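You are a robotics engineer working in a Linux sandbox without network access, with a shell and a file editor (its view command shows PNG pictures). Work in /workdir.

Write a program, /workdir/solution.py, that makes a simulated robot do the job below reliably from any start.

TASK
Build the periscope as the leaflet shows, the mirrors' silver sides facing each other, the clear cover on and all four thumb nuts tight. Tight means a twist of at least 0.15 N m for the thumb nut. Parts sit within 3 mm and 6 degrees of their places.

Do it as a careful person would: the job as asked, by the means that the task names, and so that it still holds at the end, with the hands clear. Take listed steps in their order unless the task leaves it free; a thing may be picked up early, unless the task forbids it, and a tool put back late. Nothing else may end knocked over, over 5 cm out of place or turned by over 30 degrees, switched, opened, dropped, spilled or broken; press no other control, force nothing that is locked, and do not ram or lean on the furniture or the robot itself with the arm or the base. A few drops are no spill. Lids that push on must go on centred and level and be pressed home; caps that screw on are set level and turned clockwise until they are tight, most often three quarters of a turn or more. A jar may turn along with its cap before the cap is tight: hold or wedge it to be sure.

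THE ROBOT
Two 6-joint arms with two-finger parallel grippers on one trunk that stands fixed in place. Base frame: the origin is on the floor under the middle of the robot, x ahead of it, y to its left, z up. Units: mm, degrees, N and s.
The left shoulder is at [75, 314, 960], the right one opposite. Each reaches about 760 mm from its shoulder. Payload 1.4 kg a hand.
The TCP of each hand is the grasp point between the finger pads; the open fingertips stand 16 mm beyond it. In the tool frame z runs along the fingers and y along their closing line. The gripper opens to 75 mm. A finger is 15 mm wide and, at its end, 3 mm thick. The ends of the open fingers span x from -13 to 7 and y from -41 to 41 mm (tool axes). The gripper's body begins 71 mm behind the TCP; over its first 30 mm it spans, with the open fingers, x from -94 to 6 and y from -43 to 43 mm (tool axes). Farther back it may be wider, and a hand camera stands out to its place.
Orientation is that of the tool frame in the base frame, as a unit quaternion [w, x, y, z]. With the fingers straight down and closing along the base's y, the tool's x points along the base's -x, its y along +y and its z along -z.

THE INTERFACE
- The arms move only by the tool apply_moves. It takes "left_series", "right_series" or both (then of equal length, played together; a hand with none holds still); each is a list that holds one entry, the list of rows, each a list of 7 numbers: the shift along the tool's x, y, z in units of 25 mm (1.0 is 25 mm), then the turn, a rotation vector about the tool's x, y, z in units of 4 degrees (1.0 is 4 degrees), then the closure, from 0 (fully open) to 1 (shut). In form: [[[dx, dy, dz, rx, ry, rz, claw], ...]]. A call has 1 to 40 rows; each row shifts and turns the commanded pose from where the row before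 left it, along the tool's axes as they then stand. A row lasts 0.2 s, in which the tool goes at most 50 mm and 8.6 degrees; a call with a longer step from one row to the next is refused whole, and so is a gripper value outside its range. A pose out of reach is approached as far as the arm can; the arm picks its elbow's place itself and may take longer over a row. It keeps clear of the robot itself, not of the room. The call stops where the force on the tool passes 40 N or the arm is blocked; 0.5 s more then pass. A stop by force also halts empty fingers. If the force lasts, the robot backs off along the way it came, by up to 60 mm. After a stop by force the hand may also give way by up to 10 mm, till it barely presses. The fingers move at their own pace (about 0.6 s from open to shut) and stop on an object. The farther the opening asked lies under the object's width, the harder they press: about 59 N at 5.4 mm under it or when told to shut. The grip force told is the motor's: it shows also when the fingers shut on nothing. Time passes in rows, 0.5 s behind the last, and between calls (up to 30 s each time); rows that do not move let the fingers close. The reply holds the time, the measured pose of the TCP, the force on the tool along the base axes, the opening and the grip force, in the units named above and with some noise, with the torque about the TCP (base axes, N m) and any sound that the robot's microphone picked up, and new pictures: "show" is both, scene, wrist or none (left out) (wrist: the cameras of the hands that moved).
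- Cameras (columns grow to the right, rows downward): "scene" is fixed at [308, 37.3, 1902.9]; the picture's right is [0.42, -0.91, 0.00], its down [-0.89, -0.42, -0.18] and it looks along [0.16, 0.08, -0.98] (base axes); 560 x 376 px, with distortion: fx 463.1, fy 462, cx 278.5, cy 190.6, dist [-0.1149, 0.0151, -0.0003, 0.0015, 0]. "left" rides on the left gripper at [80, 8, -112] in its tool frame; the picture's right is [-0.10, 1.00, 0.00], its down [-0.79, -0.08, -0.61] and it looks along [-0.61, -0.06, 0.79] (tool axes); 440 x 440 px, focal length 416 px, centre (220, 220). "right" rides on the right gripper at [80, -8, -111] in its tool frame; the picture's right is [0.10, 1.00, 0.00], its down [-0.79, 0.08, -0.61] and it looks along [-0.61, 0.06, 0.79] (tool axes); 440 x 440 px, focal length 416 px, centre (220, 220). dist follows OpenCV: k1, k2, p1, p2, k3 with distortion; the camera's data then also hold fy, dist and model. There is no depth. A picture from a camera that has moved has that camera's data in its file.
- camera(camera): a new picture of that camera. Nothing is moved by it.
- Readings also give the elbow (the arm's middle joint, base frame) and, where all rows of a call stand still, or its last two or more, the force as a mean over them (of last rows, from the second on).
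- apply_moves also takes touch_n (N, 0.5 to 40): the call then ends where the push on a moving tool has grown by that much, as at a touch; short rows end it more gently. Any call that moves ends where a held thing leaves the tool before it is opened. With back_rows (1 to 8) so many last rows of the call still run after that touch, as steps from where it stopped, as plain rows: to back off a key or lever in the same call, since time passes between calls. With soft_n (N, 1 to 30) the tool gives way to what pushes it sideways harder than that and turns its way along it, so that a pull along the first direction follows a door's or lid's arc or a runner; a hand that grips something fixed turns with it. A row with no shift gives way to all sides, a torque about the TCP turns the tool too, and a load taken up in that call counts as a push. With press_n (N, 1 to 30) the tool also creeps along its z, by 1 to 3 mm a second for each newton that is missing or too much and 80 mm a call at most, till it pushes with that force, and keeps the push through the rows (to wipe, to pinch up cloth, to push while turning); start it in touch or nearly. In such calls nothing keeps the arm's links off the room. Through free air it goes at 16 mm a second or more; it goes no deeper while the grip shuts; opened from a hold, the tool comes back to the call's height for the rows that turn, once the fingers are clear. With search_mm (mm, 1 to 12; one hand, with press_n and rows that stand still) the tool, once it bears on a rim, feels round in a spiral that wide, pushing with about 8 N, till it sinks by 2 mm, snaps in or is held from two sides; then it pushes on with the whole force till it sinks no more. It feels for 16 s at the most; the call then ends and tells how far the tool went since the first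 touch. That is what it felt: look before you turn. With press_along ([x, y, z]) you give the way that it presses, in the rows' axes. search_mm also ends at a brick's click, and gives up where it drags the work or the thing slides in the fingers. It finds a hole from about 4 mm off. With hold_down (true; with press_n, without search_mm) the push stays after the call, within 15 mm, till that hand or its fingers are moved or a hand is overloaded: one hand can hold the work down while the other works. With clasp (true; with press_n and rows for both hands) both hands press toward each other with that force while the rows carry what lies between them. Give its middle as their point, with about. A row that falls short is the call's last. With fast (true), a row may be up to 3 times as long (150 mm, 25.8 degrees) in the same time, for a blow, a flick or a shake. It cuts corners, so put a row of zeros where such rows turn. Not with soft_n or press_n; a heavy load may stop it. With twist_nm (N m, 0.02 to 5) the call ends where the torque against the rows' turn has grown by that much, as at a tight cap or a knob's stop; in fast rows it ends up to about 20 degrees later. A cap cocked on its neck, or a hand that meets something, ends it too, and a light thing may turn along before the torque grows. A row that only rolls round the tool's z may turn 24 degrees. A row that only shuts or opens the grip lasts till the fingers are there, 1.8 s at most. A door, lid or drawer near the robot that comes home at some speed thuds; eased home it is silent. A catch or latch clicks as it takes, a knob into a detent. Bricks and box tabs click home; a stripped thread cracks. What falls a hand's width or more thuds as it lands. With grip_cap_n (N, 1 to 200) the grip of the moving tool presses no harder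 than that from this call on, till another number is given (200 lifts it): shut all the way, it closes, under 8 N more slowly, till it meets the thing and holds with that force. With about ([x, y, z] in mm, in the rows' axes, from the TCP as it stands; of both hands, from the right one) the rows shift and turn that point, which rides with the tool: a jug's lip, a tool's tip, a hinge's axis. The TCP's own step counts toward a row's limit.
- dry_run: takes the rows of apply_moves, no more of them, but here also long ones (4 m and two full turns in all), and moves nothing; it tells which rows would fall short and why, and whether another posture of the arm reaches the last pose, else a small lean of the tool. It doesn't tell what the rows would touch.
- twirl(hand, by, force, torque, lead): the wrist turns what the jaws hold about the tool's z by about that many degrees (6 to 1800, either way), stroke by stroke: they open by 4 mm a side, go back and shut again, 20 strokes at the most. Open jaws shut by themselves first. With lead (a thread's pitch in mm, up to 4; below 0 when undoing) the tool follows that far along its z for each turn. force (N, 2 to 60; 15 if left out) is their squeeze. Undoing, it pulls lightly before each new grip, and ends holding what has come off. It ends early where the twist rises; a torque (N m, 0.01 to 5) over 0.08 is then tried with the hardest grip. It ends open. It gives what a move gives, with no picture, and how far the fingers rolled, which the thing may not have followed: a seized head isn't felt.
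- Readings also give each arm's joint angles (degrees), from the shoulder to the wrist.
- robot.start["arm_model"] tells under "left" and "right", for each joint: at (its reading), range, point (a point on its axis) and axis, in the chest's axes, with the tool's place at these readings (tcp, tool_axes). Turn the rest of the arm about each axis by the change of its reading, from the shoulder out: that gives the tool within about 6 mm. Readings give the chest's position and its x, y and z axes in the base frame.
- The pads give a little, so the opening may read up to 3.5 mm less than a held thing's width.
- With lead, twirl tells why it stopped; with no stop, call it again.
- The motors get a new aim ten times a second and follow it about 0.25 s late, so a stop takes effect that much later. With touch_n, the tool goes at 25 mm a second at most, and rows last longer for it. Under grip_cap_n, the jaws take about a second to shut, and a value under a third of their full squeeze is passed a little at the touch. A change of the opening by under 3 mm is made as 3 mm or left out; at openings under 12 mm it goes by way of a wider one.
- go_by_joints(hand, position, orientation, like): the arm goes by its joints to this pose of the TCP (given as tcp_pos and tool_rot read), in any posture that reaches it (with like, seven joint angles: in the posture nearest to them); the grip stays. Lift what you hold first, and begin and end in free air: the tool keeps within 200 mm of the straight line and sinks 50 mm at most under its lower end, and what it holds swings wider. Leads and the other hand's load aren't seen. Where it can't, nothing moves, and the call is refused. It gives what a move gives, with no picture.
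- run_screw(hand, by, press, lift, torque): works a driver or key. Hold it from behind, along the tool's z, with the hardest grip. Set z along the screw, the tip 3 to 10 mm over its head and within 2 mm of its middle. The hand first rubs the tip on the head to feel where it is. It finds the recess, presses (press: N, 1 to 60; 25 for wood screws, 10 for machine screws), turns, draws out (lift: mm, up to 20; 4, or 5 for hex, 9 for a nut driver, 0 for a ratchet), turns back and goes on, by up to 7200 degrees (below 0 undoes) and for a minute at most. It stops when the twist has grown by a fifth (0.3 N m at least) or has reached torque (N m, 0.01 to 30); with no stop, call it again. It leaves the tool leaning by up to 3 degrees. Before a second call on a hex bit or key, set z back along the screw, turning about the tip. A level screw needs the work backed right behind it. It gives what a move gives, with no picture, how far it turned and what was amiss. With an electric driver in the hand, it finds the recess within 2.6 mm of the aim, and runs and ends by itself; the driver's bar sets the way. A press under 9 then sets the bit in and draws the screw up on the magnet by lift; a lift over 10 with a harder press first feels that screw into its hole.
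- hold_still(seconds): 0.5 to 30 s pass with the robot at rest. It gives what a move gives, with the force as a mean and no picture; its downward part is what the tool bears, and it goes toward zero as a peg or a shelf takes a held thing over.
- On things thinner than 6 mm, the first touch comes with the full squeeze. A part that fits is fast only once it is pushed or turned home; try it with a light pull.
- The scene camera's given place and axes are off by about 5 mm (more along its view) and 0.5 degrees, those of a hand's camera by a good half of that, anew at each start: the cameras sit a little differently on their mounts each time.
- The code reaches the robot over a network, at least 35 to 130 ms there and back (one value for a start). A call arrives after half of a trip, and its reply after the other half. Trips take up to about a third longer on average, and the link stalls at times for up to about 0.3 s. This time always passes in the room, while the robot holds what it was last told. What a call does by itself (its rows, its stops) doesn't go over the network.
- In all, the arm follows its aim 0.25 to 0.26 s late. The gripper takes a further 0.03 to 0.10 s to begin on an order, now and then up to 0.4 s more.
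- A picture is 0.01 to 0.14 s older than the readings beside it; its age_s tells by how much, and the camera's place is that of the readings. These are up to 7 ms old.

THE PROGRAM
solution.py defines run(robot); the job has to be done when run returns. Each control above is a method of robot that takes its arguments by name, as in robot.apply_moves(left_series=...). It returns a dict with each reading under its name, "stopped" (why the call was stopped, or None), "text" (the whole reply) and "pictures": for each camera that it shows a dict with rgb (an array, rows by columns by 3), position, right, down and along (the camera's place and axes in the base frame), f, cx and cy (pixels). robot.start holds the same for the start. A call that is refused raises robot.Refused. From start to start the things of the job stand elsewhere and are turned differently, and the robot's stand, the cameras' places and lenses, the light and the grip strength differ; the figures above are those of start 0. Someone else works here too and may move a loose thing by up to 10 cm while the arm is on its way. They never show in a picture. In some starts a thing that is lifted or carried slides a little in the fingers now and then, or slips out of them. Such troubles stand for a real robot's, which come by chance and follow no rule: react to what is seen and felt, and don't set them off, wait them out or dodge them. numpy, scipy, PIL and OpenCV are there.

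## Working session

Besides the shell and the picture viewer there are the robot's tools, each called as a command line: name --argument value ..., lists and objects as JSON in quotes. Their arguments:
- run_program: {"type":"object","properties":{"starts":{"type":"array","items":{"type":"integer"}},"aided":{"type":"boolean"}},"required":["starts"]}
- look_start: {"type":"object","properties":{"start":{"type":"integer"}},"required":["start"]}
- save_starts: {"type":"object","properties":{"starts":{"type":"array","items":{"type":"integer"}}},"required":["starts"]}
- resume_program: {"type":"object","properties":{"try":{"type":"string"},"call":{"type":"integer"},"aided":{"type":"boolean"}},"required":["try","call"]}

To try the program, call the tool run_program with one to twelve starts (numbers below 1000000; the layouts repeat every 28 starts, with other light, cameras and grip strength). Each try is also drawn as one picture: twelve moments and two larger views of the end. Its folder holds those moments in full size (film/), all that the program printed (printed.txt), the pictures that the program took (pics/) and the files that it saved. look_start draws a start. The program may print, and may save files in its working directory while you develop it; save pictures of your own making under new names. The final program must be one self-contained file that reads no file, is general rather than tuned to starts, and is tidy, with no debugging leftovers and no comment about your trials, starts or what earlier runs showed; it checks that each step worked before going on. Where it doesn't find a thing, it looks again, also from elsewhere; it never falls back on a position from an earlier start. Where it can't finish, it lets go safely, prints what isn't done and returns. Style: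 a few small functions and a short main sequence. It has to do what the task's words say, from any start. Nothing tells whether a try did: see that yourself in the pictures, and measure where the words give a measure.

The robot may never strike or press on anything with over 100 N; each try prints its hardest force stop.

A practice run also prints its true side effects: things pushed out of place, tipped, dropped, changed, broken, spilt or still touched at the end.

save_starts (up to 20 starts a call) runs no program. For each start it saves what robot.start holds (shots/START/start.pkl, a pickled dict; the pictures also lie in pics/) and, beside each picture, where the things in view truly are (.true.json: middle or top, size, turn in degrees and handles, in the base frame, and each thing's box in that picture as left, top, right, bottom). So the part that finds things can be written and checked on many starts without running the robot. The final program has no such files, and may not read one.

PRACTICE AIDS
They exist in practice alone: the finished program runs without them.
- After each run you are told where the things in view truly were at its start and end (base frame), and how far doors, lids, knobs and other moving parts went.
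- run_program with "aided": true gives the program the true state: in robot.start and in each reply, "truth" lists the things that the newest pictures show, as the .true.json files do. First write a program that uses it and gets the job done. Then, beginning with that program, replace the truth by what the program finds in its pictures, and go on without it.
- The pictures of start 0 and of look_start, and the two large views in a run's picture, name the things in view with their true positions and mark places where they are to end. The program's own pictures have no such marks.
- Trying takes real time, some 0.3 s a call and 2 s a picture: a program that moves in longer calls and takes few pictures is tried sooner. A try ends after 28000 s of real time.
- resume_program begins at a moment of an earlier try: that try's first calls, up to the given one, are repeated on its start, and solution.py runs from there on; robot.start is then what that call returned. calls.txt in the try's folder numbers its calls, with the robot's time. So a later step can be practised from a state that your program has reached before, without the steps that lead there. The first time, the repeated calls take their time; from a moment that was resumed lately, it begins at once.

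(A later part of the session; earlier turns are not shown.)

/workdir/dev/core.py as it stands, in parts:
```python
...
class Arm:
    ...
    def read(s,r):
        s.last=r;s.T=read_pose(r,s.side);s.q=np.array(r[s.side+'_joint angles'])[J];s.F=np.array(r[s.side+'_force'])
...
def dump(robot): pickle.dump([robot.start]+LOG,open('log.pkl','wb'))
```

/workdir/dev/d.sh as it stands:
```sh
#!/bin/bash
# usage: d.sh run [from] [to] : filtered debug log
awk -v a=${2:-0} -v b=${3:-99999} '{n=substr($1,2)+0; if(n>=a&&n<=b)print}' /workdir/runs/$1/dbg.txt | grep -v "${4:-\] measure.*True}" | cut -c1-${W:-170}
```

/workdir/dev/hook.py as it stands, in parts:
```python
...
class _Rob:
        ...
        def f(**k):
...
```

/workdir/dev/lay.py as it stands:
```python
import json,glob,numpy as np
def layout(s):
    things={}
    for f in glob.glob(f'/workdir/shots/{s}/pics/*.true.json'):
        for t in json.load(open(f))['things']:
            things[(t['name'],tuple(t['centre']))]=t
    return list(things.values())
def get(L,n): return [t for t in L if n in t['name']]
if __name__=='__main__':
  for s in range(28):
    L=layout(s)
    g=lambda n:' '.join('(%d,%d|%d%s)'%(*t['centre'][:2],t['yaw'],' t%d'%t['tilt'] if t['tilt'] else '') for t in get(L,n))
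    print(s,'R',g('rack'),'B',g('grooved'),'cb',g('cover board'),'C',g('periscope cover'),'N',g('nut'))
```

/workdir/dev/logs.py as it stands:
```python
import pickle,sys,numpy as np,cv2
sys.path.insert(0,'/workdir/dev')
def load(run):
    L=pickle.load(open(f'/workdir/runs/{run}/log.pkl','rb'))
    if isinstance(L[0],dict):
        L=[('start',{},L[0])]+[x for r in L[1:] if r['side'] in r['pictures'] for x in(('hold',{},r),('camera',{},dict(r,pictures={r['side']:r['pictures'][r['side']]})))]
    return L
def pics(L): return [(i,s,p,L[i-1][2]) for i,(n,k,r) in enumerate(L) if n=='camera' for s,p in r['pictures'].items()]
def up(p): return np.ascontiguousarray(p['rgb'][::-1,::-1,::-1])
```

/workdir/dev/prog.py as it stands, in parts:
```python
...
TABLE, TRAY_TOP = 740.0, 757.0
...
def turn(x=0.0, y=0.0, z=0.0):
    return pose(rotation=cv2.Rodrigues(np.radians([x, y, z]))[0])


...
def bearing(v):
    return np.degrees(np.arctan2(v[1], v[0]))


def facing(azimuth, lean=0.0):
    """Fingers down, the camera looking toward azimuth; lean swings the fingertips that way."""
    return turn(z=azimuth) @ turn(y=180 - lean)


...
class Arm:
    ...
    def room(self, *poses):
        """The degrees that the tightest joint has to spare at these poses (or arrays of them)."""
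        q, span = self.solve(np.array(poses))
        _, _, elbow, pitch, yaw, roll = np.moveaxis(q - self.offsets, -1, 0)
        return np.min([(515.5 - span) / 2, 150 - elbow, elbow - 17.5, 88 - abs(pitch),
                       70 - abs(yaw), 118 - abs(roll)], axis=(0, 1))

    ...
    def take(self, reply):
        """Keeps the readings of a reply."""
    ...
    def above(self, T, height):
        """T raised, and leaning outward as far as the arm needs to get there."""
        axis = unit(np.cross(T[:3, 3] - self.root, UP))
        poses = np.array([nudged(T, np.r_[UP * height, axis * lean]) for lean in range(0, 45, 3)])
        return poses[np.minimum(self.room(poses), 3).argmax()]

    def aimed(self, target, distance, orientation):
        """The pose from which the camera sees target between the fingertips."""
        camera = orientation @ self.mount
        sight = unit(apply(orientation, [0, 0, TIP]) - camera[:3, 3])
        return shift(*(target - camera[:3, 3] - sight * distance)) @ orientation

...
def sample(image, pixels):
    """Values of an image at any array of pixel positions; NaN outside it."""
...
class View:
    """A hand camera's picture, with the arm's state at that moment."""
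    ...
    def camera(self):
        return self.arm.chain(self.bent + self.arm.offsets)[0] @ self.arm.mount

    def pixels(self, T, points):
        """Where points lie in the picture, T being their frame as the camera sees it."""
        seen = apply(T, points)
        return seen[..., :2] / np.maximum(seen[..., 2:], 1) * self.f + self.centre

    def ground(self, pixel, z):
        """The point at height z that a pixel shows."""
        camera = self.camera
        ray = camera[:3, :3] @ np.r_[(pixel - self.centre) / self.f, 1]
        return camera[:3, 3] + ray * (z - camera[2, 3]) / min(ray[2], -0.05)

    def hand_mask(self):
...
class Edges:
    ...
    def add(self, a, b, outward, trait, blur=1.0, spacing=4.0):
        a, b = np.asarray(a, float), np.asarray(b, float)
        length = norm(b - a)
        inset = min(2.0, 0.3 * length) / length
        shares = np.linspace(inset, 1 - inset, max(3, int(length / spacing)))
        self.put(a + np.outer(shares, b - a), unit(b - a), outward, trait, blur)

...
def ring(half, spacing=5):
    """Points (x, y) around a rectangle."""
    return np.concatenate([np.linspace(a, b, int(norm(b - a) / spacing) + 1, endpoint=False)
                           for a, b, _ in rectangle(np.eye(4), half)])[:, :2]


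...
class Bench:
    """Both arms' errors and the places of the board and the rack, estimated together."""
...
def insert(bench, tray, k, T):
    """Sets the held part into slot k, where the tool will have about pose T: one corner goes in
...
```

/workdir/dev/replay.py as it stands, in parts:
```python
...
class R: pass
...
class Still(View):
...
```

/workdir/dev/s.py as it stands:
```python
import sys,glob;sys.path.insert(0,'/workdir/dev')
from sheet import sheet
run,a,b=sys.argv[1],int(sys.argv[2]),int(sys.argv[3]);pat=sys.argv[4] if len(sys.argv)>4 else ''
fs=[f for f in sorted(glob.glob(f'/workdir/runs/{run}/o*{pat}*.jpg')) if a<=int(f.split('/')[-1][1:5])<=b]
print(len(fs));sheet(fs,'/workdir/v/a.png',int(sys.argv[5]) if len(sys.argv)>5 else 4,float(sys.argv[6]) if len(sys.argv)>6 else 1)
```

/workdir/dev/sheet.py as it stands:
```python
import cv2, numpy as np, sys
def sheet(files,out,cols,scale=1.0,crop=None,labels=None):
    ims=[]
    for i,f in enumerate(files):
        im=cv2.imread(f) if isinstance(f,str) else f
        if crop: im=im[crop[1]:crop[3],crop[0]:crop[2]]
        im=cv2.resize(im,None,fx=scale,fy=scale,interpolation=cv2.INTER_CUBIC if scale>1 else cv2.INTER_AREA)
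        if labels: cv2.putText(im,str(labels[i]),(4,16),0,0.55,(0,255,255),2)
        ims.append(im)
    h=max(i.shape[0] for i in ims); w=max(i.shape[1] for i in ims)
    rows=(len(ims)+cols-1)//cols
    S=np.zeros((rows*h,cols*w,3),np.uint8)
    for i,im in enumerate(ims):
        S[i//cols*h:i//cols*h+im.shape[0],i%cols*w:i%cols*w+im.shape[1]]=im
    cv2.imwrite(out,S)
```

View /workdir/v/a.png

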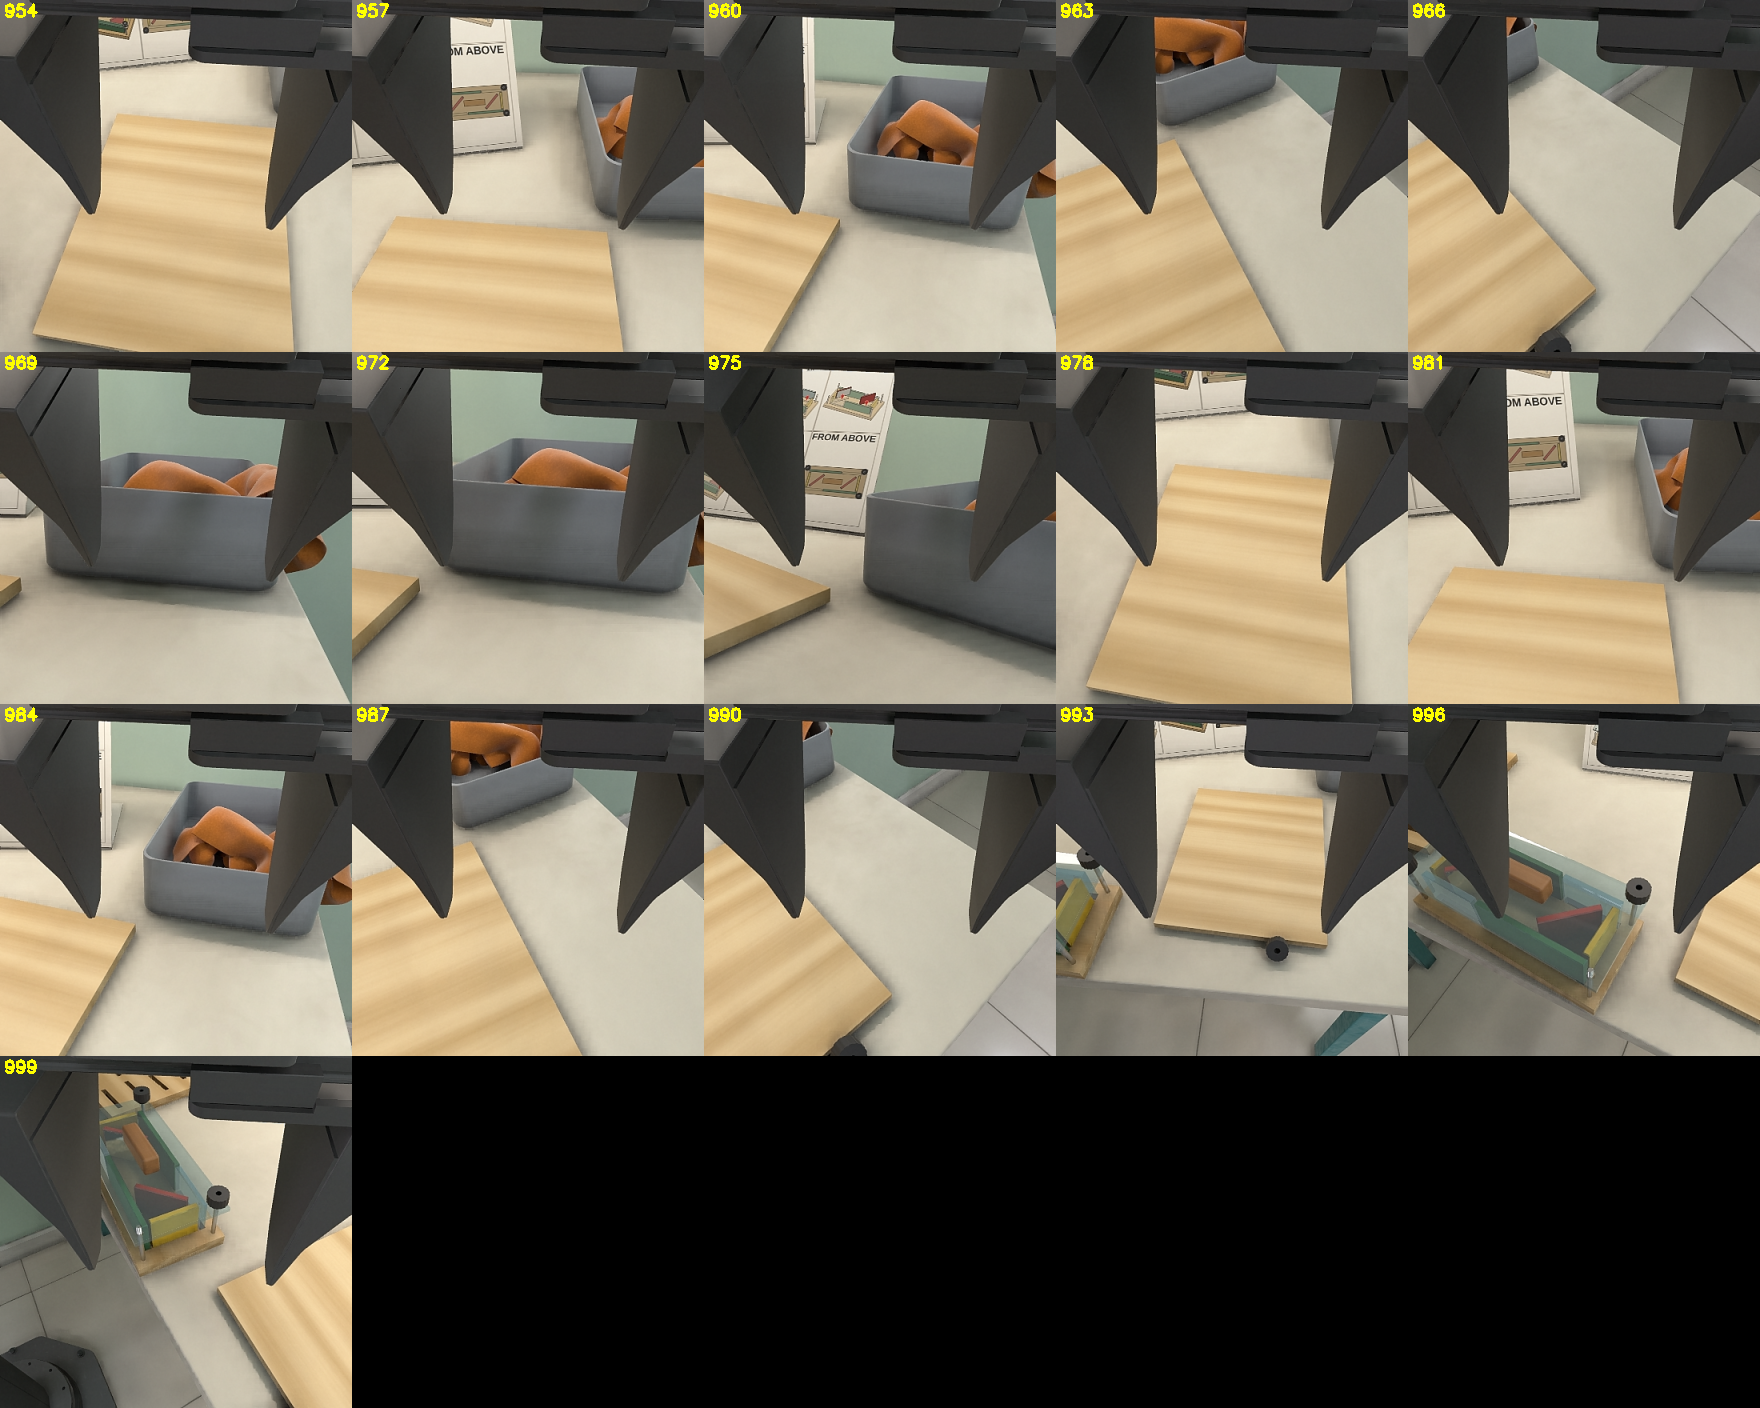

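```bash
cd /workdir; cat dev/build.py; cat > dev/u1.py <<'E'
# builds a set of right-camera stills from the nut search
import sys,glob,pickle,re,os;sys.path.insert(0,'/workdir/dev')
from replay import *
D=[]
for d in sorted(glob.glob('/workdir/runs/01[67]_*')):
    run=d.split('/')[-1];st=sorted(glob.glob(d+'/state_*.pkl'))
    if not st or not os.path.exists(d+'/log.pkl'): continue
    L=load(run);r=R();r.start=L[0][2];b=Bench(r);S=pickle.load(open(st[-1],'rb'));S0=pickle.load(open(st[0],'rb'))
    b.state[:]=S['state'];b.right.__dict__.update(S['arms'][1])
    txt=open(d+'/dbg.txt').read()
    sp=[int(m) for m in re.findall(r'\[(\d+)\] spots',txt)];first=min([int(m) for m in re.findall(r'\[(\d+)\] grip tilt',txt)]+[9999])
    meas={int(m) for m in re.findall(r"\[(\d+)\] measure r board",txt)}|{int(m) for m in re.findall(r"\[(\d+)\] nut again",txt)}
    nuts=[t['centre'] for t in lay.get(lay.layout(int(run.split('start')[1])),'nut')]
    n=0
    for i,side,p,rep in pics(L):
        if side!='right' or not(i<=S0['n'] or (sp and i>sp[0]-16 and i not in meas)): continue
        near=max([f for f in st if int(f[-8:-4])<=i] or st[:1]);T=pickle.load(open(near,'rb'))['state']
        b.right.take(rep);v=View(b.right,p)
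        if v.opening<70: continue
        D.append(dict(run=run,i=i,fresh=i<=first,nuts=nuts,trays=T[24:].copy(),home=S0['state'][27:30].copy(),t=(i,side,np.uint8(np.clip(v.rgb,0,255)),v.bent,v.opening,v.f,v.centre,v.camera,b.right.mount,np.isnan(v.clear[...,0]))));n+=1
    print(run,n)
pickle.dump(D,open('/tmp/nutset.pkl','wb'))
E
python dev/u1.py; python - <<'E'
import sys;sys.path.insert(0,'/workdir/dev')
import lay,numpy as np
P=[]
for s in range(28):
    L=lay.layout(s);m=lay.get(L,'cover board')[0]['centre'];r=lay.get(L,'rack')[0]['centre']
    print(s,m[:2],r[0],[(int(t['centre'][0]-m[0]),int(t['centre'][1]-m[1])) for t in lay.get(L,'nut')],[t['name'] for t in L if not any(k in t['name'] for k in('nut','wall','pane','mirror','rack','board','cover'))])
E
```

```text
import sys,glob
src=''.join(open(f).read() for f in sorted(glob.glob('/workdir/src/*.py')))
open('/workdir/dev/prog.py','w').write(src+'\ndef say(*a): print(*a) if TALK else 0\nTALK=1\ndef show(*a): pass\n')
if len(sys.argv)>1:
    src+='\n\n'+open('/workdir/dev/hook.py').read()
    for f in sys.argv[1:]:
        if f!='dev': src+='\n\n'+open(f).read()
open('/workdir/solution.py','w').write(src)
016_start0 16
016_start1 60
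016_start10 9
016_start14 9
016_start2 9
016_start21 16
016_start23 20
016_start26 9
016_start7 45
016_start9 52
017_start0 16
017_start10 94
017_start2 147
017_start21 18
017_start3 24
0 [550.0, -192.0] 549.0 [(25, -93), (193, -84), (-54, -117), (96, -70)] []
1 [500.0, -242.0] 499.0 [(-18, -140), (-105, -138), (31, -152), (110, -124)] []
2 [503.0, -251.0] 499.0 [(-130, -67), (-57, -97), (126, -151), (75, -147)] []
3 [400.0, -392.0] 399.0 [(-79, -83), (-24, -129), (32, -70), (96, -70)] []
4 [400.0, -392.0] 399.0 [(-48, -99), (2, -99), (55, -79), (96, -70)] []
5 [550.0, -292.0] 552.0 [(-155, -75), (-39, -52)] []
6 [489.0, -354.0] 499.0 [(96, -87), (-37, -98), (17, -81), (164, -65)] []
7 [425.0, -277.0] 449.0 [(3, -118), (-7, -69), (-65, -80), (-102, -137)] []
8 [550.0, -292.0] 549.0 [(-146, -72), (-59, -119), (-7, -57), (59, -84)] []
9 [576.0, -271.0] 549.0 [(-156, -126), (41, -139), (-50, -164), (99, -82)] []
10 [551.0, -302.0] 547.0 [(-93, -82), (-31, -92), (15, -48), (-149, -38)] []
11 [550.0, -192.0] 549.0 [(90, -99), (-62, -62), (-78, -119), (24, -117)] []
12 [450.0, -242.0] 449.0 [(-96, -70), (-32, -70), (115, -122), (-85, -171)] []
13 [497.0, -242.0] 499.0 [(-54, -166), (39, -66), (55, -117), (104, -93)] []
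14 [550.0, -292.0] 549.0 [(-79, -66), (-137, -119), (-15, -119), (78, -119)] []
15 [490.0, -246.0] 499.0 [(75, -85), (18, -138), (17, -67), (-28, -106)] []
16 [546.0, -300.0] 549.0 [(21, -78), (-30, -92), (-150, -129), (91, -59)] []
17 [518.0, -220.0] 499.0 [(-135, -50), (3, -100), (-85, -110), (108, -106)] []
18 [494.0, -250.0] 499.0 [(-155, -70), (70, -131), (-62, -100), (10, -116)] []
19 [550.0, -292.0] 549.0 [(85, -62), (-41, -76), (12, -130), (85, -123)] []
20 [500.0, -242.0] 499.0 [(-125, -88), (-67, -98), (83, -79), (-7, -117)] []
21 [450.0, -342.0] 449.0 [(22, -119), (-103, -96), (110, -128), (76, -75)] []
22 [550.0, -292.0] 549.0 [(-24, -58), (-142, -136), (48, -71), (132, -87)] []
23 [500.0, -242.0] 499.0 [(-127, -119), (-62, -90), (0, -124), (77, -62)] []
24 [506.0, -243.0] 499.0 [(-132, -81), (114, -145), (-54, -81), (42, -116)] []
25 [500.0, -242.0] 499.0 [(82, -82), (17, -101), (-31, -117), (155, -77)] []
26 [523.0, -343.0] 549.0 [(-109, -81), (-6, -99), (37, -39), (99, -111)] []
27 [549.0, -294.0] 549.0 [(-146, -60), (-49, -89), (32, -70), (130, -71)] []
```

```bash
cd /workdir; cat > dev/u2.py <<'E'
import sys,pickle;sys.path.insert(0,'/workdir/dev')
from replay import *
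from sheet import sheet
D=pickle.load(open('/tmp/nutset.pkl','rb'))
def cands(view):
    rgb = cv2.GaussianBlur(view.rgb, (0, 0), 1.0)
    around = cv2.morphologyEx(rgb[..., 0].copy(), cv2.MORPH_CLOSE, np.ones((95, 95)))
    grey = (abs(rgb[..., 0] - rgb[..., 2]) < 0.17 * around) & ~np.isnan(view.clear[..., 0])
    circle=np.array([turn(z=a)[:2,0] for a in range(0,360,12)])
    lum=cv2.GaussianBlur(view.clear.mean(2),(0,0),1.0)
    out=[]
    for share in (0.6,0.48,0.38,0.3):
        depth = cv2.distanceTransform(np.pad(np.uint8(grey&(rgb[...,0]<share*around)), 1), cv2.DIST_L2, 5)[1:-1, 1:-1]
        while depth.max() > 4:
            pixel = np.array(np.unravel_index(depth.argmax(), depth.shape)[::-1])
            radius = view.f * 13 / norm(view.ground(pixel, TABLE + 15) - view.camera[:3, 3])
            if 0.45 * radius < depth.max() < 1.25 * radius:
                inner=np.nanmedian(sample(lum,pixel+0.45*radius*circle));ring=sample(lum,pixel+1.7*radius*circle)
                ok=~np.isnan(ring)
                out.append((pixel,radius,share,depth.max()/radius,inner/around[pixel[1],pixel[0]],ok.mean(),*(np.percentile(ring[ok],[10,25,40])/inner if ok.any() else [0,0,0])))
            cv2.circle(depth, pixel, int(max(1.4 * radius, 1.5 * depth.max())), 0, -1)
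    return out
R_=[]
import warnings;warnings.simplefilter('ignore')
for n,d in enumerate(D):
    v=Still(d['t'])
    for c in cands(v):
        p=v.ground(c[0],757);dist=min(norm(p[:2]-np.array(q[:2])) for q in d['nuts'])
        R_.append((n,*c[0],*c[1:],dist,*p[:2],d['fresh']))
pickle.dump(np.array(R_,float),open('/tmp/cands.pkl','wb'))
E
python dev/build.py dev; time python dev/u2.py; cat > dev/u3.py <<'E'
import sys,pickle;sys.path.insert(0,'/workdir/dev')
from replay import *
from sheet import sheet
D=pickle.load(open('/tmp/nutset.pkl','rb'));C=pickle.load(open('/tmp/cands.pkl','rb'))
# n x y radius share depth inner valid p10 p25 p40 dist px py fresh
home=np.array([D[int(n)]['home'][0] for n in C[:,0]]);C=C[(C[:,12]>home-200)&(np.hypot(C[:,12]-60,C[:,13]+300)<730)]
t=C[:,11]<25
for name,m in(('true',t),('false',~t)):
    print(name,m.sum())
    for k,nm in zip(range(5,11),'depth inner valid p10 p25 p40'.split()): print('  ',nm,np.nanpercentile(C[m,k],[1,5,25,50,75,95,99]))
E
python dev/u3.py
```

```text
true 1547
   depth [0.46 0.48 0.68 0.97 1.04 1.16 1.24]
   inner [0.15 0.16 0.22 0.27 0.34 0.39 0.41]
   valid [0.37 0.53 0.7  1.   1.   1.   1.  ]
   p10 [0.81 1.19 1.57 2.   2.96 4.46 5.17]
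   p25 [0.98 1.46 1.88 2.48 3.29 4.81 5.52]
   p40 [1.16 1.74 2.08 2.75 3.51 5.   5.66]
false 1985
   depth [0.45 0.47 0.53 0.66 0.89 1.13 1.22]
   inner [0.15 0.18 0.28 0.41 0.48 0.56 0.6 ]
   valid [0.3  0.47 0.6  0.9  1.   1.   1.  ]
   p10 [0.55 0.77 0.95 1.05 1.6  2.84 3.69]
   p25 [0.72 0.92 1.11 1.29 1.96 3.41 4.28]
   p40 [0.87 1.01 1.27 1.48 2.29 3.83 4.73]
real	0m7.685s
user	0m7.013s
sys	0m0.872s
```

```bash
cd /workdir; cat >> dev/u3.py <<'E'
def crops(M,out):
    ims=[];lab=[];seen=set()
    for c in M:
        key=(c[0],c[1]//15,c[2]//15)
        if key in seen: continue
        seen.add(key)
        im=np.pad(D[int(c[0])]['t'][2],((60,60),(60,60),(0,0)));x,y=int(c[1])+60,int(c[2])+60
        k=im[y-55:y+55,x-55:x+55][::-1,::-1,::-1].copy();cv2.circle(k,(55,55),int(c[3]),(0,255,0),1)
        cv2.putText(k,'%.1f %.2f'%(c[9],c[6]),(2,12),0,.42,(0,255,255),1);cv2.putText(k,'%d,%d'%(c[12],c[13]),(2,106),0,.42,(0,255,255),1);ims.append(k)
    print(len(ims));st=max(1,len(ims)//150+1);sheet(ims[::st],out,17)
crops(C[~t&(C[:,9]>1.45)&(C[:,7]>0.4)],'/workdir/v/a.png')
crops(C[t&~((C[:,9]>1.45)&(C[:,7]>0.4))],'/workdir/v/b.png')
E
python dev/u3.py | tail -2
```

```text
391
63
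```

View /workdir/v/a.png

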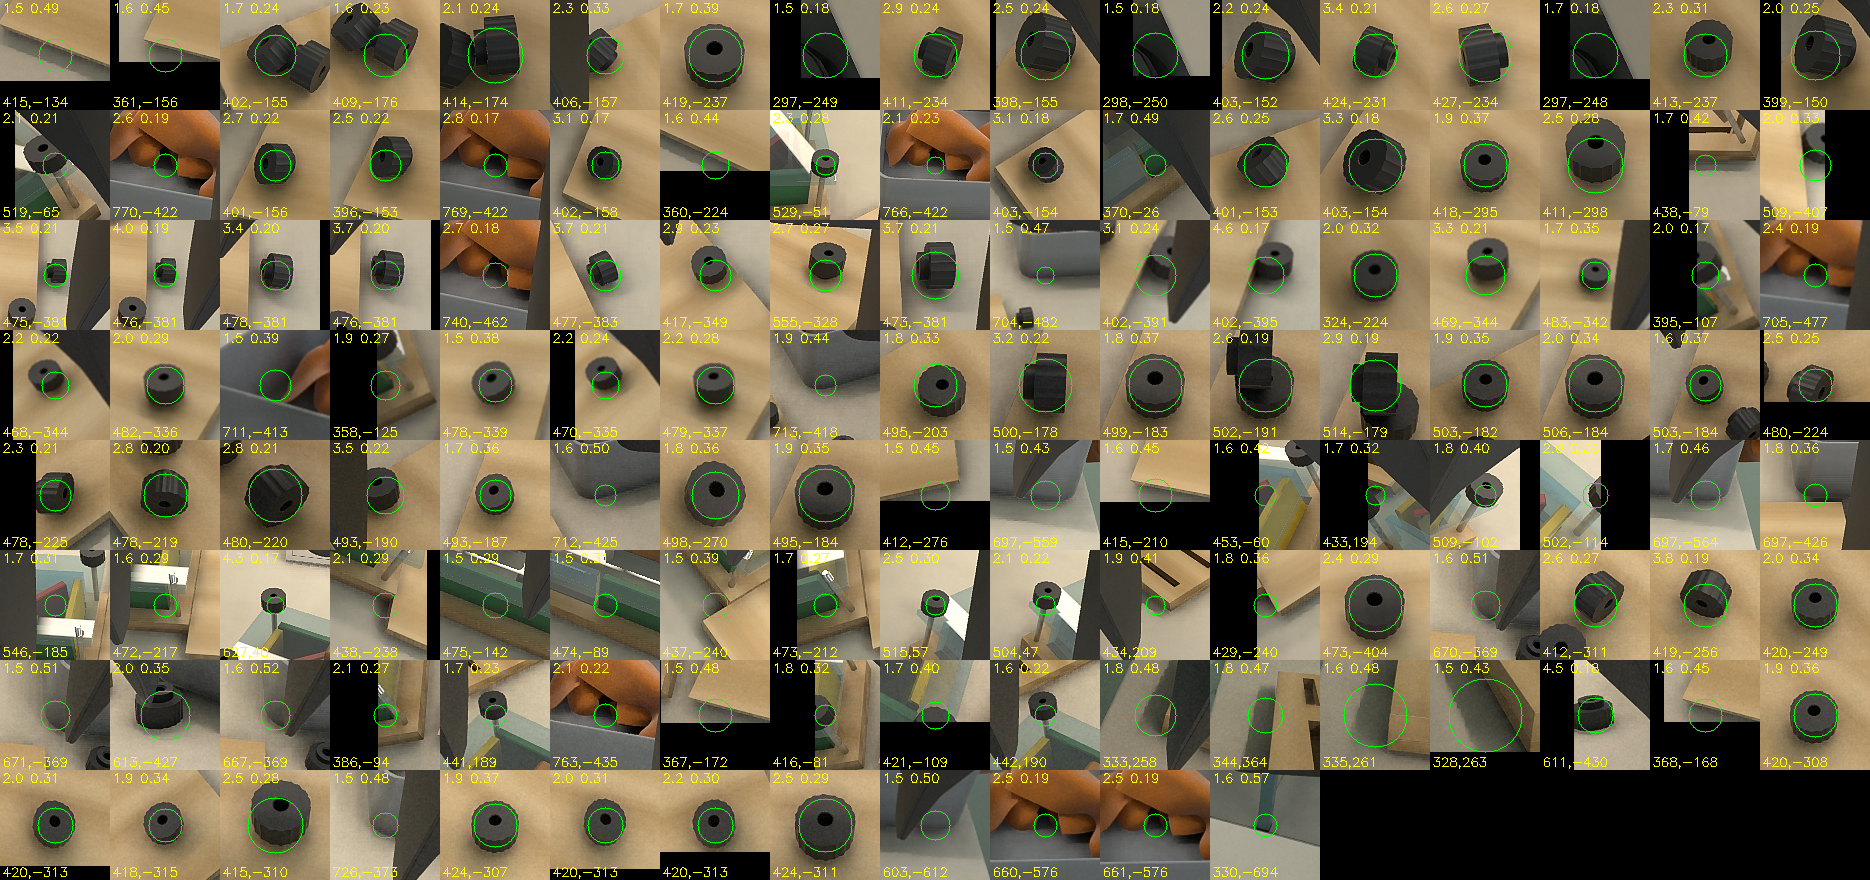

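View /workdir/v/b.png

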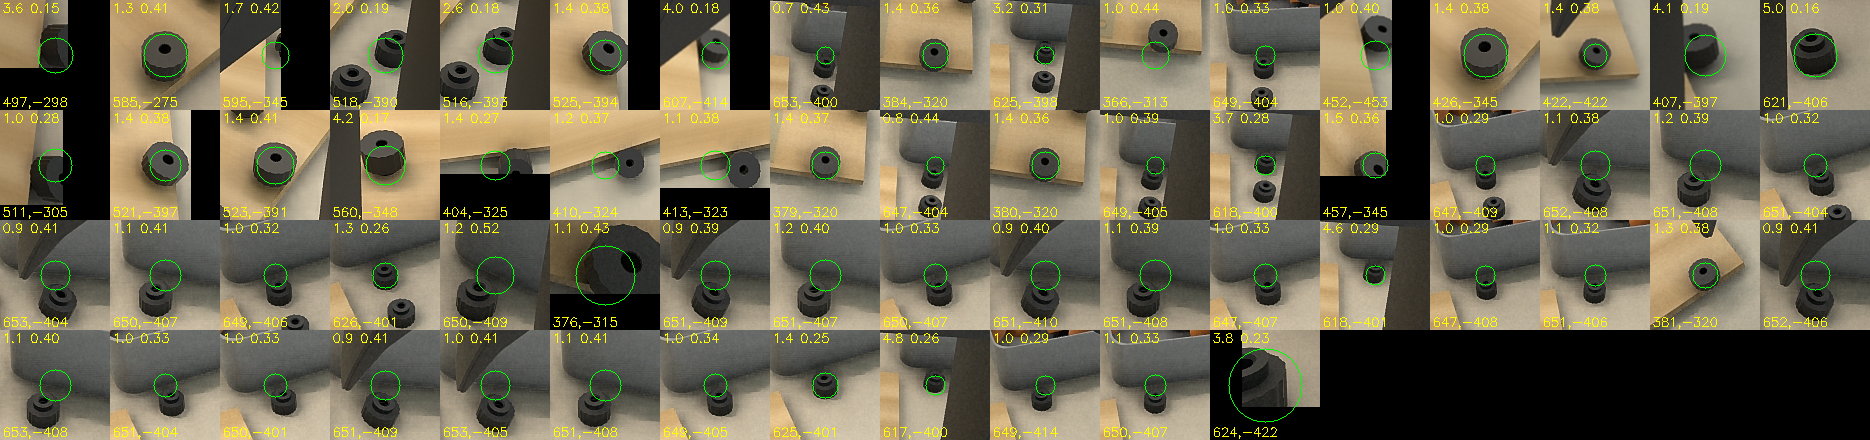

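```bash
cd /workdir; cat > dev/u4.py <<'E'
import sys,pickle;sys.path.insert(0,'/workdir/dev')
from replay import *
L=load('017_start10');r=R();r.start=L[0][2];b=Bench(r);arm=b.right
pic=L[0][2]['pictures']['right'];v=View(arm,pic);mask=cv2.dilate(np.pad(np.uint8(v.hand_mask()),1,constant_values=1),np.ones((41,41),np.uint8))[1:-1,1:-1]
free=np.float32(mask==0)
def look_pose(target,distance,aside,lowest=TABLE+100):
    out = bearing(target - arm.root)
    poses = np.array([arm.aimed(target, distance, facing(out + aside * share, lean)) for share in (1, 0.5) for lean in range(0, 41, 5)])
    poses[:, 2, 3] = np.maximum(poses[:, 2, 3], lowest)
    return arm.above(poses[np.minimum(arm.room(poses), 3).argmax()], 0)
gx,gy=np.arange(-190,231,15),np.arange(-230,120,15);G=np.dstack(np.meshgrid(gx,gy,indexing='ij'))
mats=[(550,-192),(500,-242),(400,-392),(550,-292),(450,-342),(576,-271),(425,-277)]
def vis(x,y,aside,dist):
    o=[]
    for m in mats:
        T=look_pose(np.array([m[0]+x,m[1]+y,752.]),dist,aside);pts=np.dstack([G+m,np.full(G.shape[:2],755)])
        o.append((np.nan_to_num(sample(free,v.pixels(inv(T@arm.mount),pts)))>.5)|(norm(G+m-arm.root[:2],axis=2)>700))
    return np.array(o)
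W=np.where((G[...,1]<-20)&(G[...,1]>-190),3,1.)
C=[(x,y,a,d) for x in(-120,-80,-40,0,40,80,120,160) for y in(-180,-140,-100,-60,-20,20) for a in(-30,0,30) for d in(340,400)]
V=np.array([vis(*c) for c in C]);
def score(n): return ((np.minimum(n,1)*3+np.minimum(n,2))*W).sum()
cur=[(0, 0, 0,340), (150, -40, 0,340), (150, -150, 20,340), (0, -130, -20,340), (-80, -150, -30,340)]
n=sum(vis(*c).astype(int) for c in cur);print('current',(n>0).mean(),(n>1).mean())
for K in(4,5):
    S=[];
    for it in range(K*3):
        if len(S)==K: S.pop(0)
        n=sum(V[s].astype(int) for s in S);S.append(int(np.argmax([score(n+x) for x in V])))
    n=sum(V[s].astype(int) for s in S);print([C[s] for s in S],(n>0).mean(),(n>1).mean(),(n[:,W>1]>0).mean(),(n[:,W>1]>1).mean())
print(n.min(0)[::-1,::-1])
for s in S: print([look_pose(np.array([m[0]+C[s][0],m[1]+C[s][1],752.]),C[s][3],C[s][2])[:3,3].round().tolist() for m in mats[:4]])
E
python dev/u4.py
```

```text
current 0.8136288998357963 0.4967159277504105
[(-80, -60, 30, 400), (80, -60, -30, 400), (-80, -100, 0, 400), (80, -60, 30, 400)] 0.9345238095238095 0.5995484400656814 0.9896999552171966 0.8137035378414689
[(40, -180, 30, 400), (120, -60, -30, 400), (-40, -100, 0, 400), (80, 20, 0, 400), (-80, -60, 0, 400)] 0.9802955665024631 0.7286535303776683 0.9977608598298253 0.9126735333631886
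[[0 0 1 1 1 1 1 1 1 1 1 1 1 1 1 1 1 1 1 1 1 1 0 0]
 [0 0 2 1 1 1 1 1 1 1 1 1 1 1 1 1 1 1 2 2 2 2 2 0]
 [0 1 2 1 1 1 1 1 1 1 2 2 2 2 2 2 2 2 2 2 2 1 0 0]
 [0 1 2 1 1 1 1 1 1 2 2 2 2 2 2 2 2 2 2 2 2 1 1 0]
 [0 1 2 1 1 1 1 1 1 2 2 2 2 2 1 2 2 2 2 2 1 1 1 0]
 [0 1 2 1 1 1 1 1 2 2 2 2 2 1 1 2 2 2 2 1 1 1 1 0]
 [0 1 2 1 1 1 1 1 2 2 2 2 2 1 2 2 2 2 2 1 1 1 1 0]
 [1 1 2 2 1 1 1 2 2 2 2 2 2 1 2 3 3 3 3 2 1 1 1 1]
 [1 1 2 2 2 2 2 2 2 2 2 2 2 2 2 3 3 3 3 2 2 1 1 1]
 [1 1 2 2 2 2 2 2 2 2 2 3 2 3 3 3 3 3 2 2 2 1 1 1]
 [0 1 2 2 2 2 2 2 2 2 2 3 2 3 3 4 4 3 2 2 1 1 1 1]
 [0 0 2 2 2 2 2 2 2 2 2 3 3 3 3 4 3 3 3 2 1 1 1 1]
 [0 0 1 2 2 2 2 3 3 3 3 3 3 3 3 3 3 3 3 2 1 1 1 1]
 [0 0 1 2 2 2 2 2 3 3 3 3 3 3 2 3 4 3 3 2 2 2 2 1]
 [0 1 1 1 1 2 2 2 3 3 3 4 4 4 4 4 4 4 3 3 2 2 1 1]
 [1 1 1 1 1 1 1 2 3 3 4 4 4 4 4 4 4 4 3 3 2 2 1 1]
 [1 1 1 1 1 1 1 1 2 4 4 4 4 4 4 4 5 4 3 3 2 1 1 1]
 [1 1 1 1 1 1 1 1 2 3 5 4 4 4 4 4 5 3 3 2 1 1 1 1]
 [1 1 1 2 1 1 1 2 2 3 4 4 5 4 3 4 4 3 2 2 1 1 1 1]
 [1 1 1 2 2 1 1 2 2 2 3 3 3 3 3 4 4 3 2 2 1 1 1 1]
 [1 1 1 1 1 1 1 2 1 1 2 3 3 3 3 3 3 2 2 2 1 1 1 1]
 [1 1 0 1 1 1 1 2 2 2 2 2 3 3 3 3 3 2 2 1 1 1 1 1]
 [1 1 1 1 1 1 1 1 2 2 2 2 2 3 3 3 3 2 1 1 1 1 1 0]
 [1 1 1 0 1 1 1 1 2 2 2 2 2 2 2 2 2 1 0 0 0 0 0 0]
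 [0 1 1 1 1 1 2 2 2 2 2 2 2 2 2 2 1 1 1 1 0 0 1 1]
 [0 1 1 1 1 1 1 1 2 2 2 2 2 2 2 2 1 1 1 1 1 1 1 1]
 [0 1 1 1 1 1 1 1 1 1 2 2 2 2 2 2 1 1 1 1 1 2 2 1]
 [0 0 0 1 1 1 1 1 1 1 1 1 2 2 2 2 2 2 2 1 1 1 1 0]
 [0 0 0 0 0 0 1 1 1 1 1 1 1 1 1 1 1 1 1 1 1 1 0 0]]
[[454.0, -442.0, 966.0], [397.0, -476.0, 966.0], [306.0, -573.0, 979.0], [426.0, -521.0, 952.0]]
[[510.0, -191.0, 952.0], [466.0, -228.0, 952.0], [421.0, -362.0, 979.0], [522.0, -266.0, 952.0]]
[[377.0, -308.0, 979.0], [326.0, -342.0, 979.0], [241.0, -432.0, 979.0], [377.0, -379.0, 979.0]]
[[467.0, -223.0, 952.0], [432.0, -258.0, 966.0], [347.0, -363.0, 979.0], [479.0, -293.0, 966.0]]
[[340.0, -281.0, 979.0], [287.0, -315.0, 979.0], [198.0, -397.0, 979.0], [336.0, -349.0, 979.0]]
```

```bash
cd /workdir; for r in 017_start10 017_start3 017_start21; do echo == $r; W=135 dev/d.sh $r $(grep "DONE thumb nut 4" runs/$r/dbg.txt | tr -d '[]' | cut -d' ' -f1) 9999 "zzz" | grep "stroke\|DONE\|nut height\|FAILED\|route" | awk '/stroke/{printf "s%s ",$3;next} /nut height/{gsub(/[\[\]]/," ");printf "h%.1f ",$6;next} {print "| "$0}' | cut -c1-220| head -40; done; cat runs/017_start10/printed.txt | tail -30
```

```text
== 017_start10
| [1271] DONE thumb nut 4
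h66.1 s21 h65.9 s21 h65.8 s20 h65.5 s1 h65.8 s1 h65.6 | [1313] DONE tightening a thumb nut
| [1313] route board 9 [ 507.18 -113.82   90.02] [427.18 -43.82  96.02]
h66.8 s21 h66.6 s21 h65.9 s21 h66.1 s21 h65.4 s6 h65.4 s2 h65.1 | [1384] DONE tightening a thumb nut
h65.1 s19 | [1400] FAILED tighten_nut () the nut does not go down, or the board has moved
h64.8 s1 h65.3 s1 h65.5 | [1426] DONE tightening a thumb nut
h65.1 s1 h65.6 s1 h65.4 | [1447] DONE tightening a thumb nut
h66.9 s17 h66.8 s3 h67.1 s1 h67.3 s0 h67.2 s0 h67.2 s0 h67.4 s0 h67.4 s0 h67.3 s1 h66.9 | [1513] DONE tightening a thumb nut
| [1513] route board 2 [426.14 -56.08  92.  ] [426.14 -56.08  98.  ]
h66.3 s21 h66.6 s21 h66.0 s5 h66.1 s1 h65.9 | [1580] DONE tightening a thumb nut
h66.5 s21 h66.9 s0 h67.2 s1 h67.7 s21 | [1617] FAILED tighten_nut () the nut does not go down, or the board has moved
h66.1 s21 h66.6 s0 h66.9 s0 h66.8 | [1654] DONE tightening a thumb nut
| [1654] route board 2 [414.11 -58.21  86.53] [414.11 -58.21  92.53]
h65.5 s6 h65.8 s1 h65.9 | [1701] DONE tightening a thumb nut
== 017_start3
== 017_start21
fit_nut: the right arm was stopped on its way
tighten_nut: the nut does not go down, or the board has moved
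tighten_nut: the nut does not go down, or the board has moved
The periscope is built.
```

```bash
cd /workdir; W=200 dev/d.sh 017_start10 1384 1402 "zzz"; W=200 dev/d.sh 017_start10 1580 1620 "zzz\|  !"; grep -h "^13[89]\|^140" runs/017_start10/calls2.txt | awk '$1>1384&&$1<1402' | cut -c1-170; python dev/s.py 017_start10 1384 1620 board 7 0.6
```

```text
[1384] DONE tightening a thumb nut
[1384] TIME 1559.7 2136.1 real 4061 cpu 58
[1387] measure r board True [170, 225] [431.55 -43.88  95.61] d [-0.24 -0.34  0.1 ] local [-0.32 -0.01  0.2   0.1   0.06  0.05]
[1390] measure r board True [126, 176] [431.47 -44.22  95.62] d [-0.08 -0.34  0.01] local [-0.18 -0.52 -0.05  0.05  0.04 -0.03]
[1390] nut height [-119.21   49.21   65.08] 0.918918918918919 [ 393.96 -168.22] [431.47 -44.22  95.62]
[1396]   ! apply_moves {'twist_nm': 0.2} stopped in row 21 (right hand): the held thing left the tool; the commanded pose is now the measured one ['stopped in row 21 (right hand): the held thing left 
[1396] stroke 19 [ 2.62 -4.92 -4.19 -1.28 -0.78 -0.09] 0.0 [-0.01, -0.03, -0.01] [-1.1 -0.2  0.2]
[1400] measure r board True [118, 183] [421.28 -57.24  92.79] d [-10.19 -13.02  -2.83] local [-0.82 -0.82  0.13  0.06  0.08  0.01]
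[1400] FAILED tighten_nut () the nut does not go down, or the board has moved
[1580] DONE tightening a thumb nut
[1580] TIME 2384.9 2211.1 real 4647 cpu 63
[1583] measure l board True [73, 127] [426.24 -55.71  95.29] d [-0.31 -0.75  0.02] local [-0.64 -1.08  0.34 -0.15  0.09 -0.1 ]
[1586] measure l board True [64, 116] [425.98 -56.05  95.29] d [-0.26 -0.34  0.01] local [-0.59 -0.77  0.14 -0.09  0.03 -0.07]
[1586] nut height [119.32  49.39  66.5 ] 0.9864864864864865 [365.37  57.6 ] [425.98 -56.05  95.29]
[1591] stroke 21 [-0.77 -0.67 -1.78 -0.56 -0.28  1.96] 25.2 [-0.04, -0.01, -0.01] [ 2.7 -4.3  5.9]
[1595] measure l board True [58, 93] [426.72 -54.95  95.24] d [ 0.75  1.1  -0.06] local [-0.01  0.01  0.46 -0.07  0.07  0.02]
[1595] nut height [119.09  49.25  66.9 ] 0.9459459459459459 [366.85  59.21] [426.72 -54.95  95.24]
[1597] stroke 0 [-1.12  0.47 -1.86  0.03  0.02 -2.96] 24.5 [0.0, -0.01, 0.04] [ 3.6 -2.6  1.7]
[1601] measure l board True [53, 94] [426.95 -54.79  94.83] d [ 0.23  0.16 -0.41] local [-0.09 -0.03  0.31 -0.02  0.07 -0.01]
[1601] nut height [119.3   49.4   67.18] 0.918918918918919 [367.69  59.94] [426.95 -54.79  94.83]
[1603] stroke 1 [-0.48  0.08 -2.01  0.24  0.06  2.3 ] 24.5 [0.0, 0.0, -0.03] [ 3.3 -2.5  1.9]
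[1607] measure l board True [52, 94] [424.54 -56.85  92.71] d [-2.4  -2.06 -2.11] local [-0.33 -0.19 -0.1   0.02  0.02 -0.09]
[1607] nut height [119.39  49.37  67.65] 0.9459459459459459 [369.45  59.94] [424.54 -56.85  92.71]
[1613] stroke 21 [-0.99 -0.68 -2.47 -0.29 -0.09  1.99] 24.5 [-0.02, -0.02, -0.01] [ 1.8 -2.2  5.1]
[1617] measure l board False [10, 95] [424.54 -56.85  92.71] d [0. 0. 0.] local 
[1617] FAILED tighten_nut () the nut does not go down, or the board has moved
1385 2138.1 apply_moves r {} [398.1, -168.1, 883.4] F [4.4, 1.5, 0.3] M [-0.06, 0.04, 0.0] op 39.8 0.1  
1388 2140.4 apply_moves r {} [397.0, -167.0, 854.3] F [0.4, -0.5, 1.4] M [0.0, 0.03, 0.05] op 39.8 0.0  
1391 2142.6 apply_moves r {} [397.6, -167.2, 838.1] F [-0.6, -0.2, 1.7] M [0.0, 0.02, 0.02] op 39.8 0.1  
1392 2143.4 apply_moves r {} [396.3, -167.7, 837.1] F [0.5, 0.5, 0.5] M [0.0, 0.04, 0.04] op 39.8 0.0  
1393 2144.1 apply_moves r {} [396.0, -167.6, 836.1] F [0.4, 0.1, 0.8] M [0.01, 0.04, 0.06] op 39.8 0.2  
1394 2144.9 apply_moves r {} [396.5, -167.7, 836.3] F [-1.7, -1.4, 0.6] M [0.03, 0.04, 0.03] op 39.8 0.1  
1395 2146.6 apply_moves r {'grip_cap_n': 25} [396.8, -167.2, 836.3] F [0.0, 0.1, 0.6] M [0.02, -0.03, -0.05] op 24.5 25.7  
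1396 2152.3 apply_moves r {'twist_nm': 0.2} [397.1, -172.5, 830.2] F [-1.1, -0.2, 0.2] M [-0.01, -0.03, -0.01] op 0.0 41.0 stopped in row 21 (right hand): the held thing 
1397 2153.5 apply_moves r {'grip_cap_n': 200} [396.1, -172.6, 829.6] F [1.8, 0.3, 0.3] M [-0.01, 0.0, 0.02] op 36.0 0.0  
1398 2158.1 apply_moves r {} [398.4, -159.3, 834.8] F [0.8, 1.8, 1.9] M [0.05, 0.05, -0.03] op 36.0 0.0  
1401 2160.2 apply_moves l {'grip_cap_n': 200} [207.3, 346.3, 992.4] F [-0.2, -0.4, 0.4] M [0.0, 0.01, -0.01] op 74.8 0.1  
39
```

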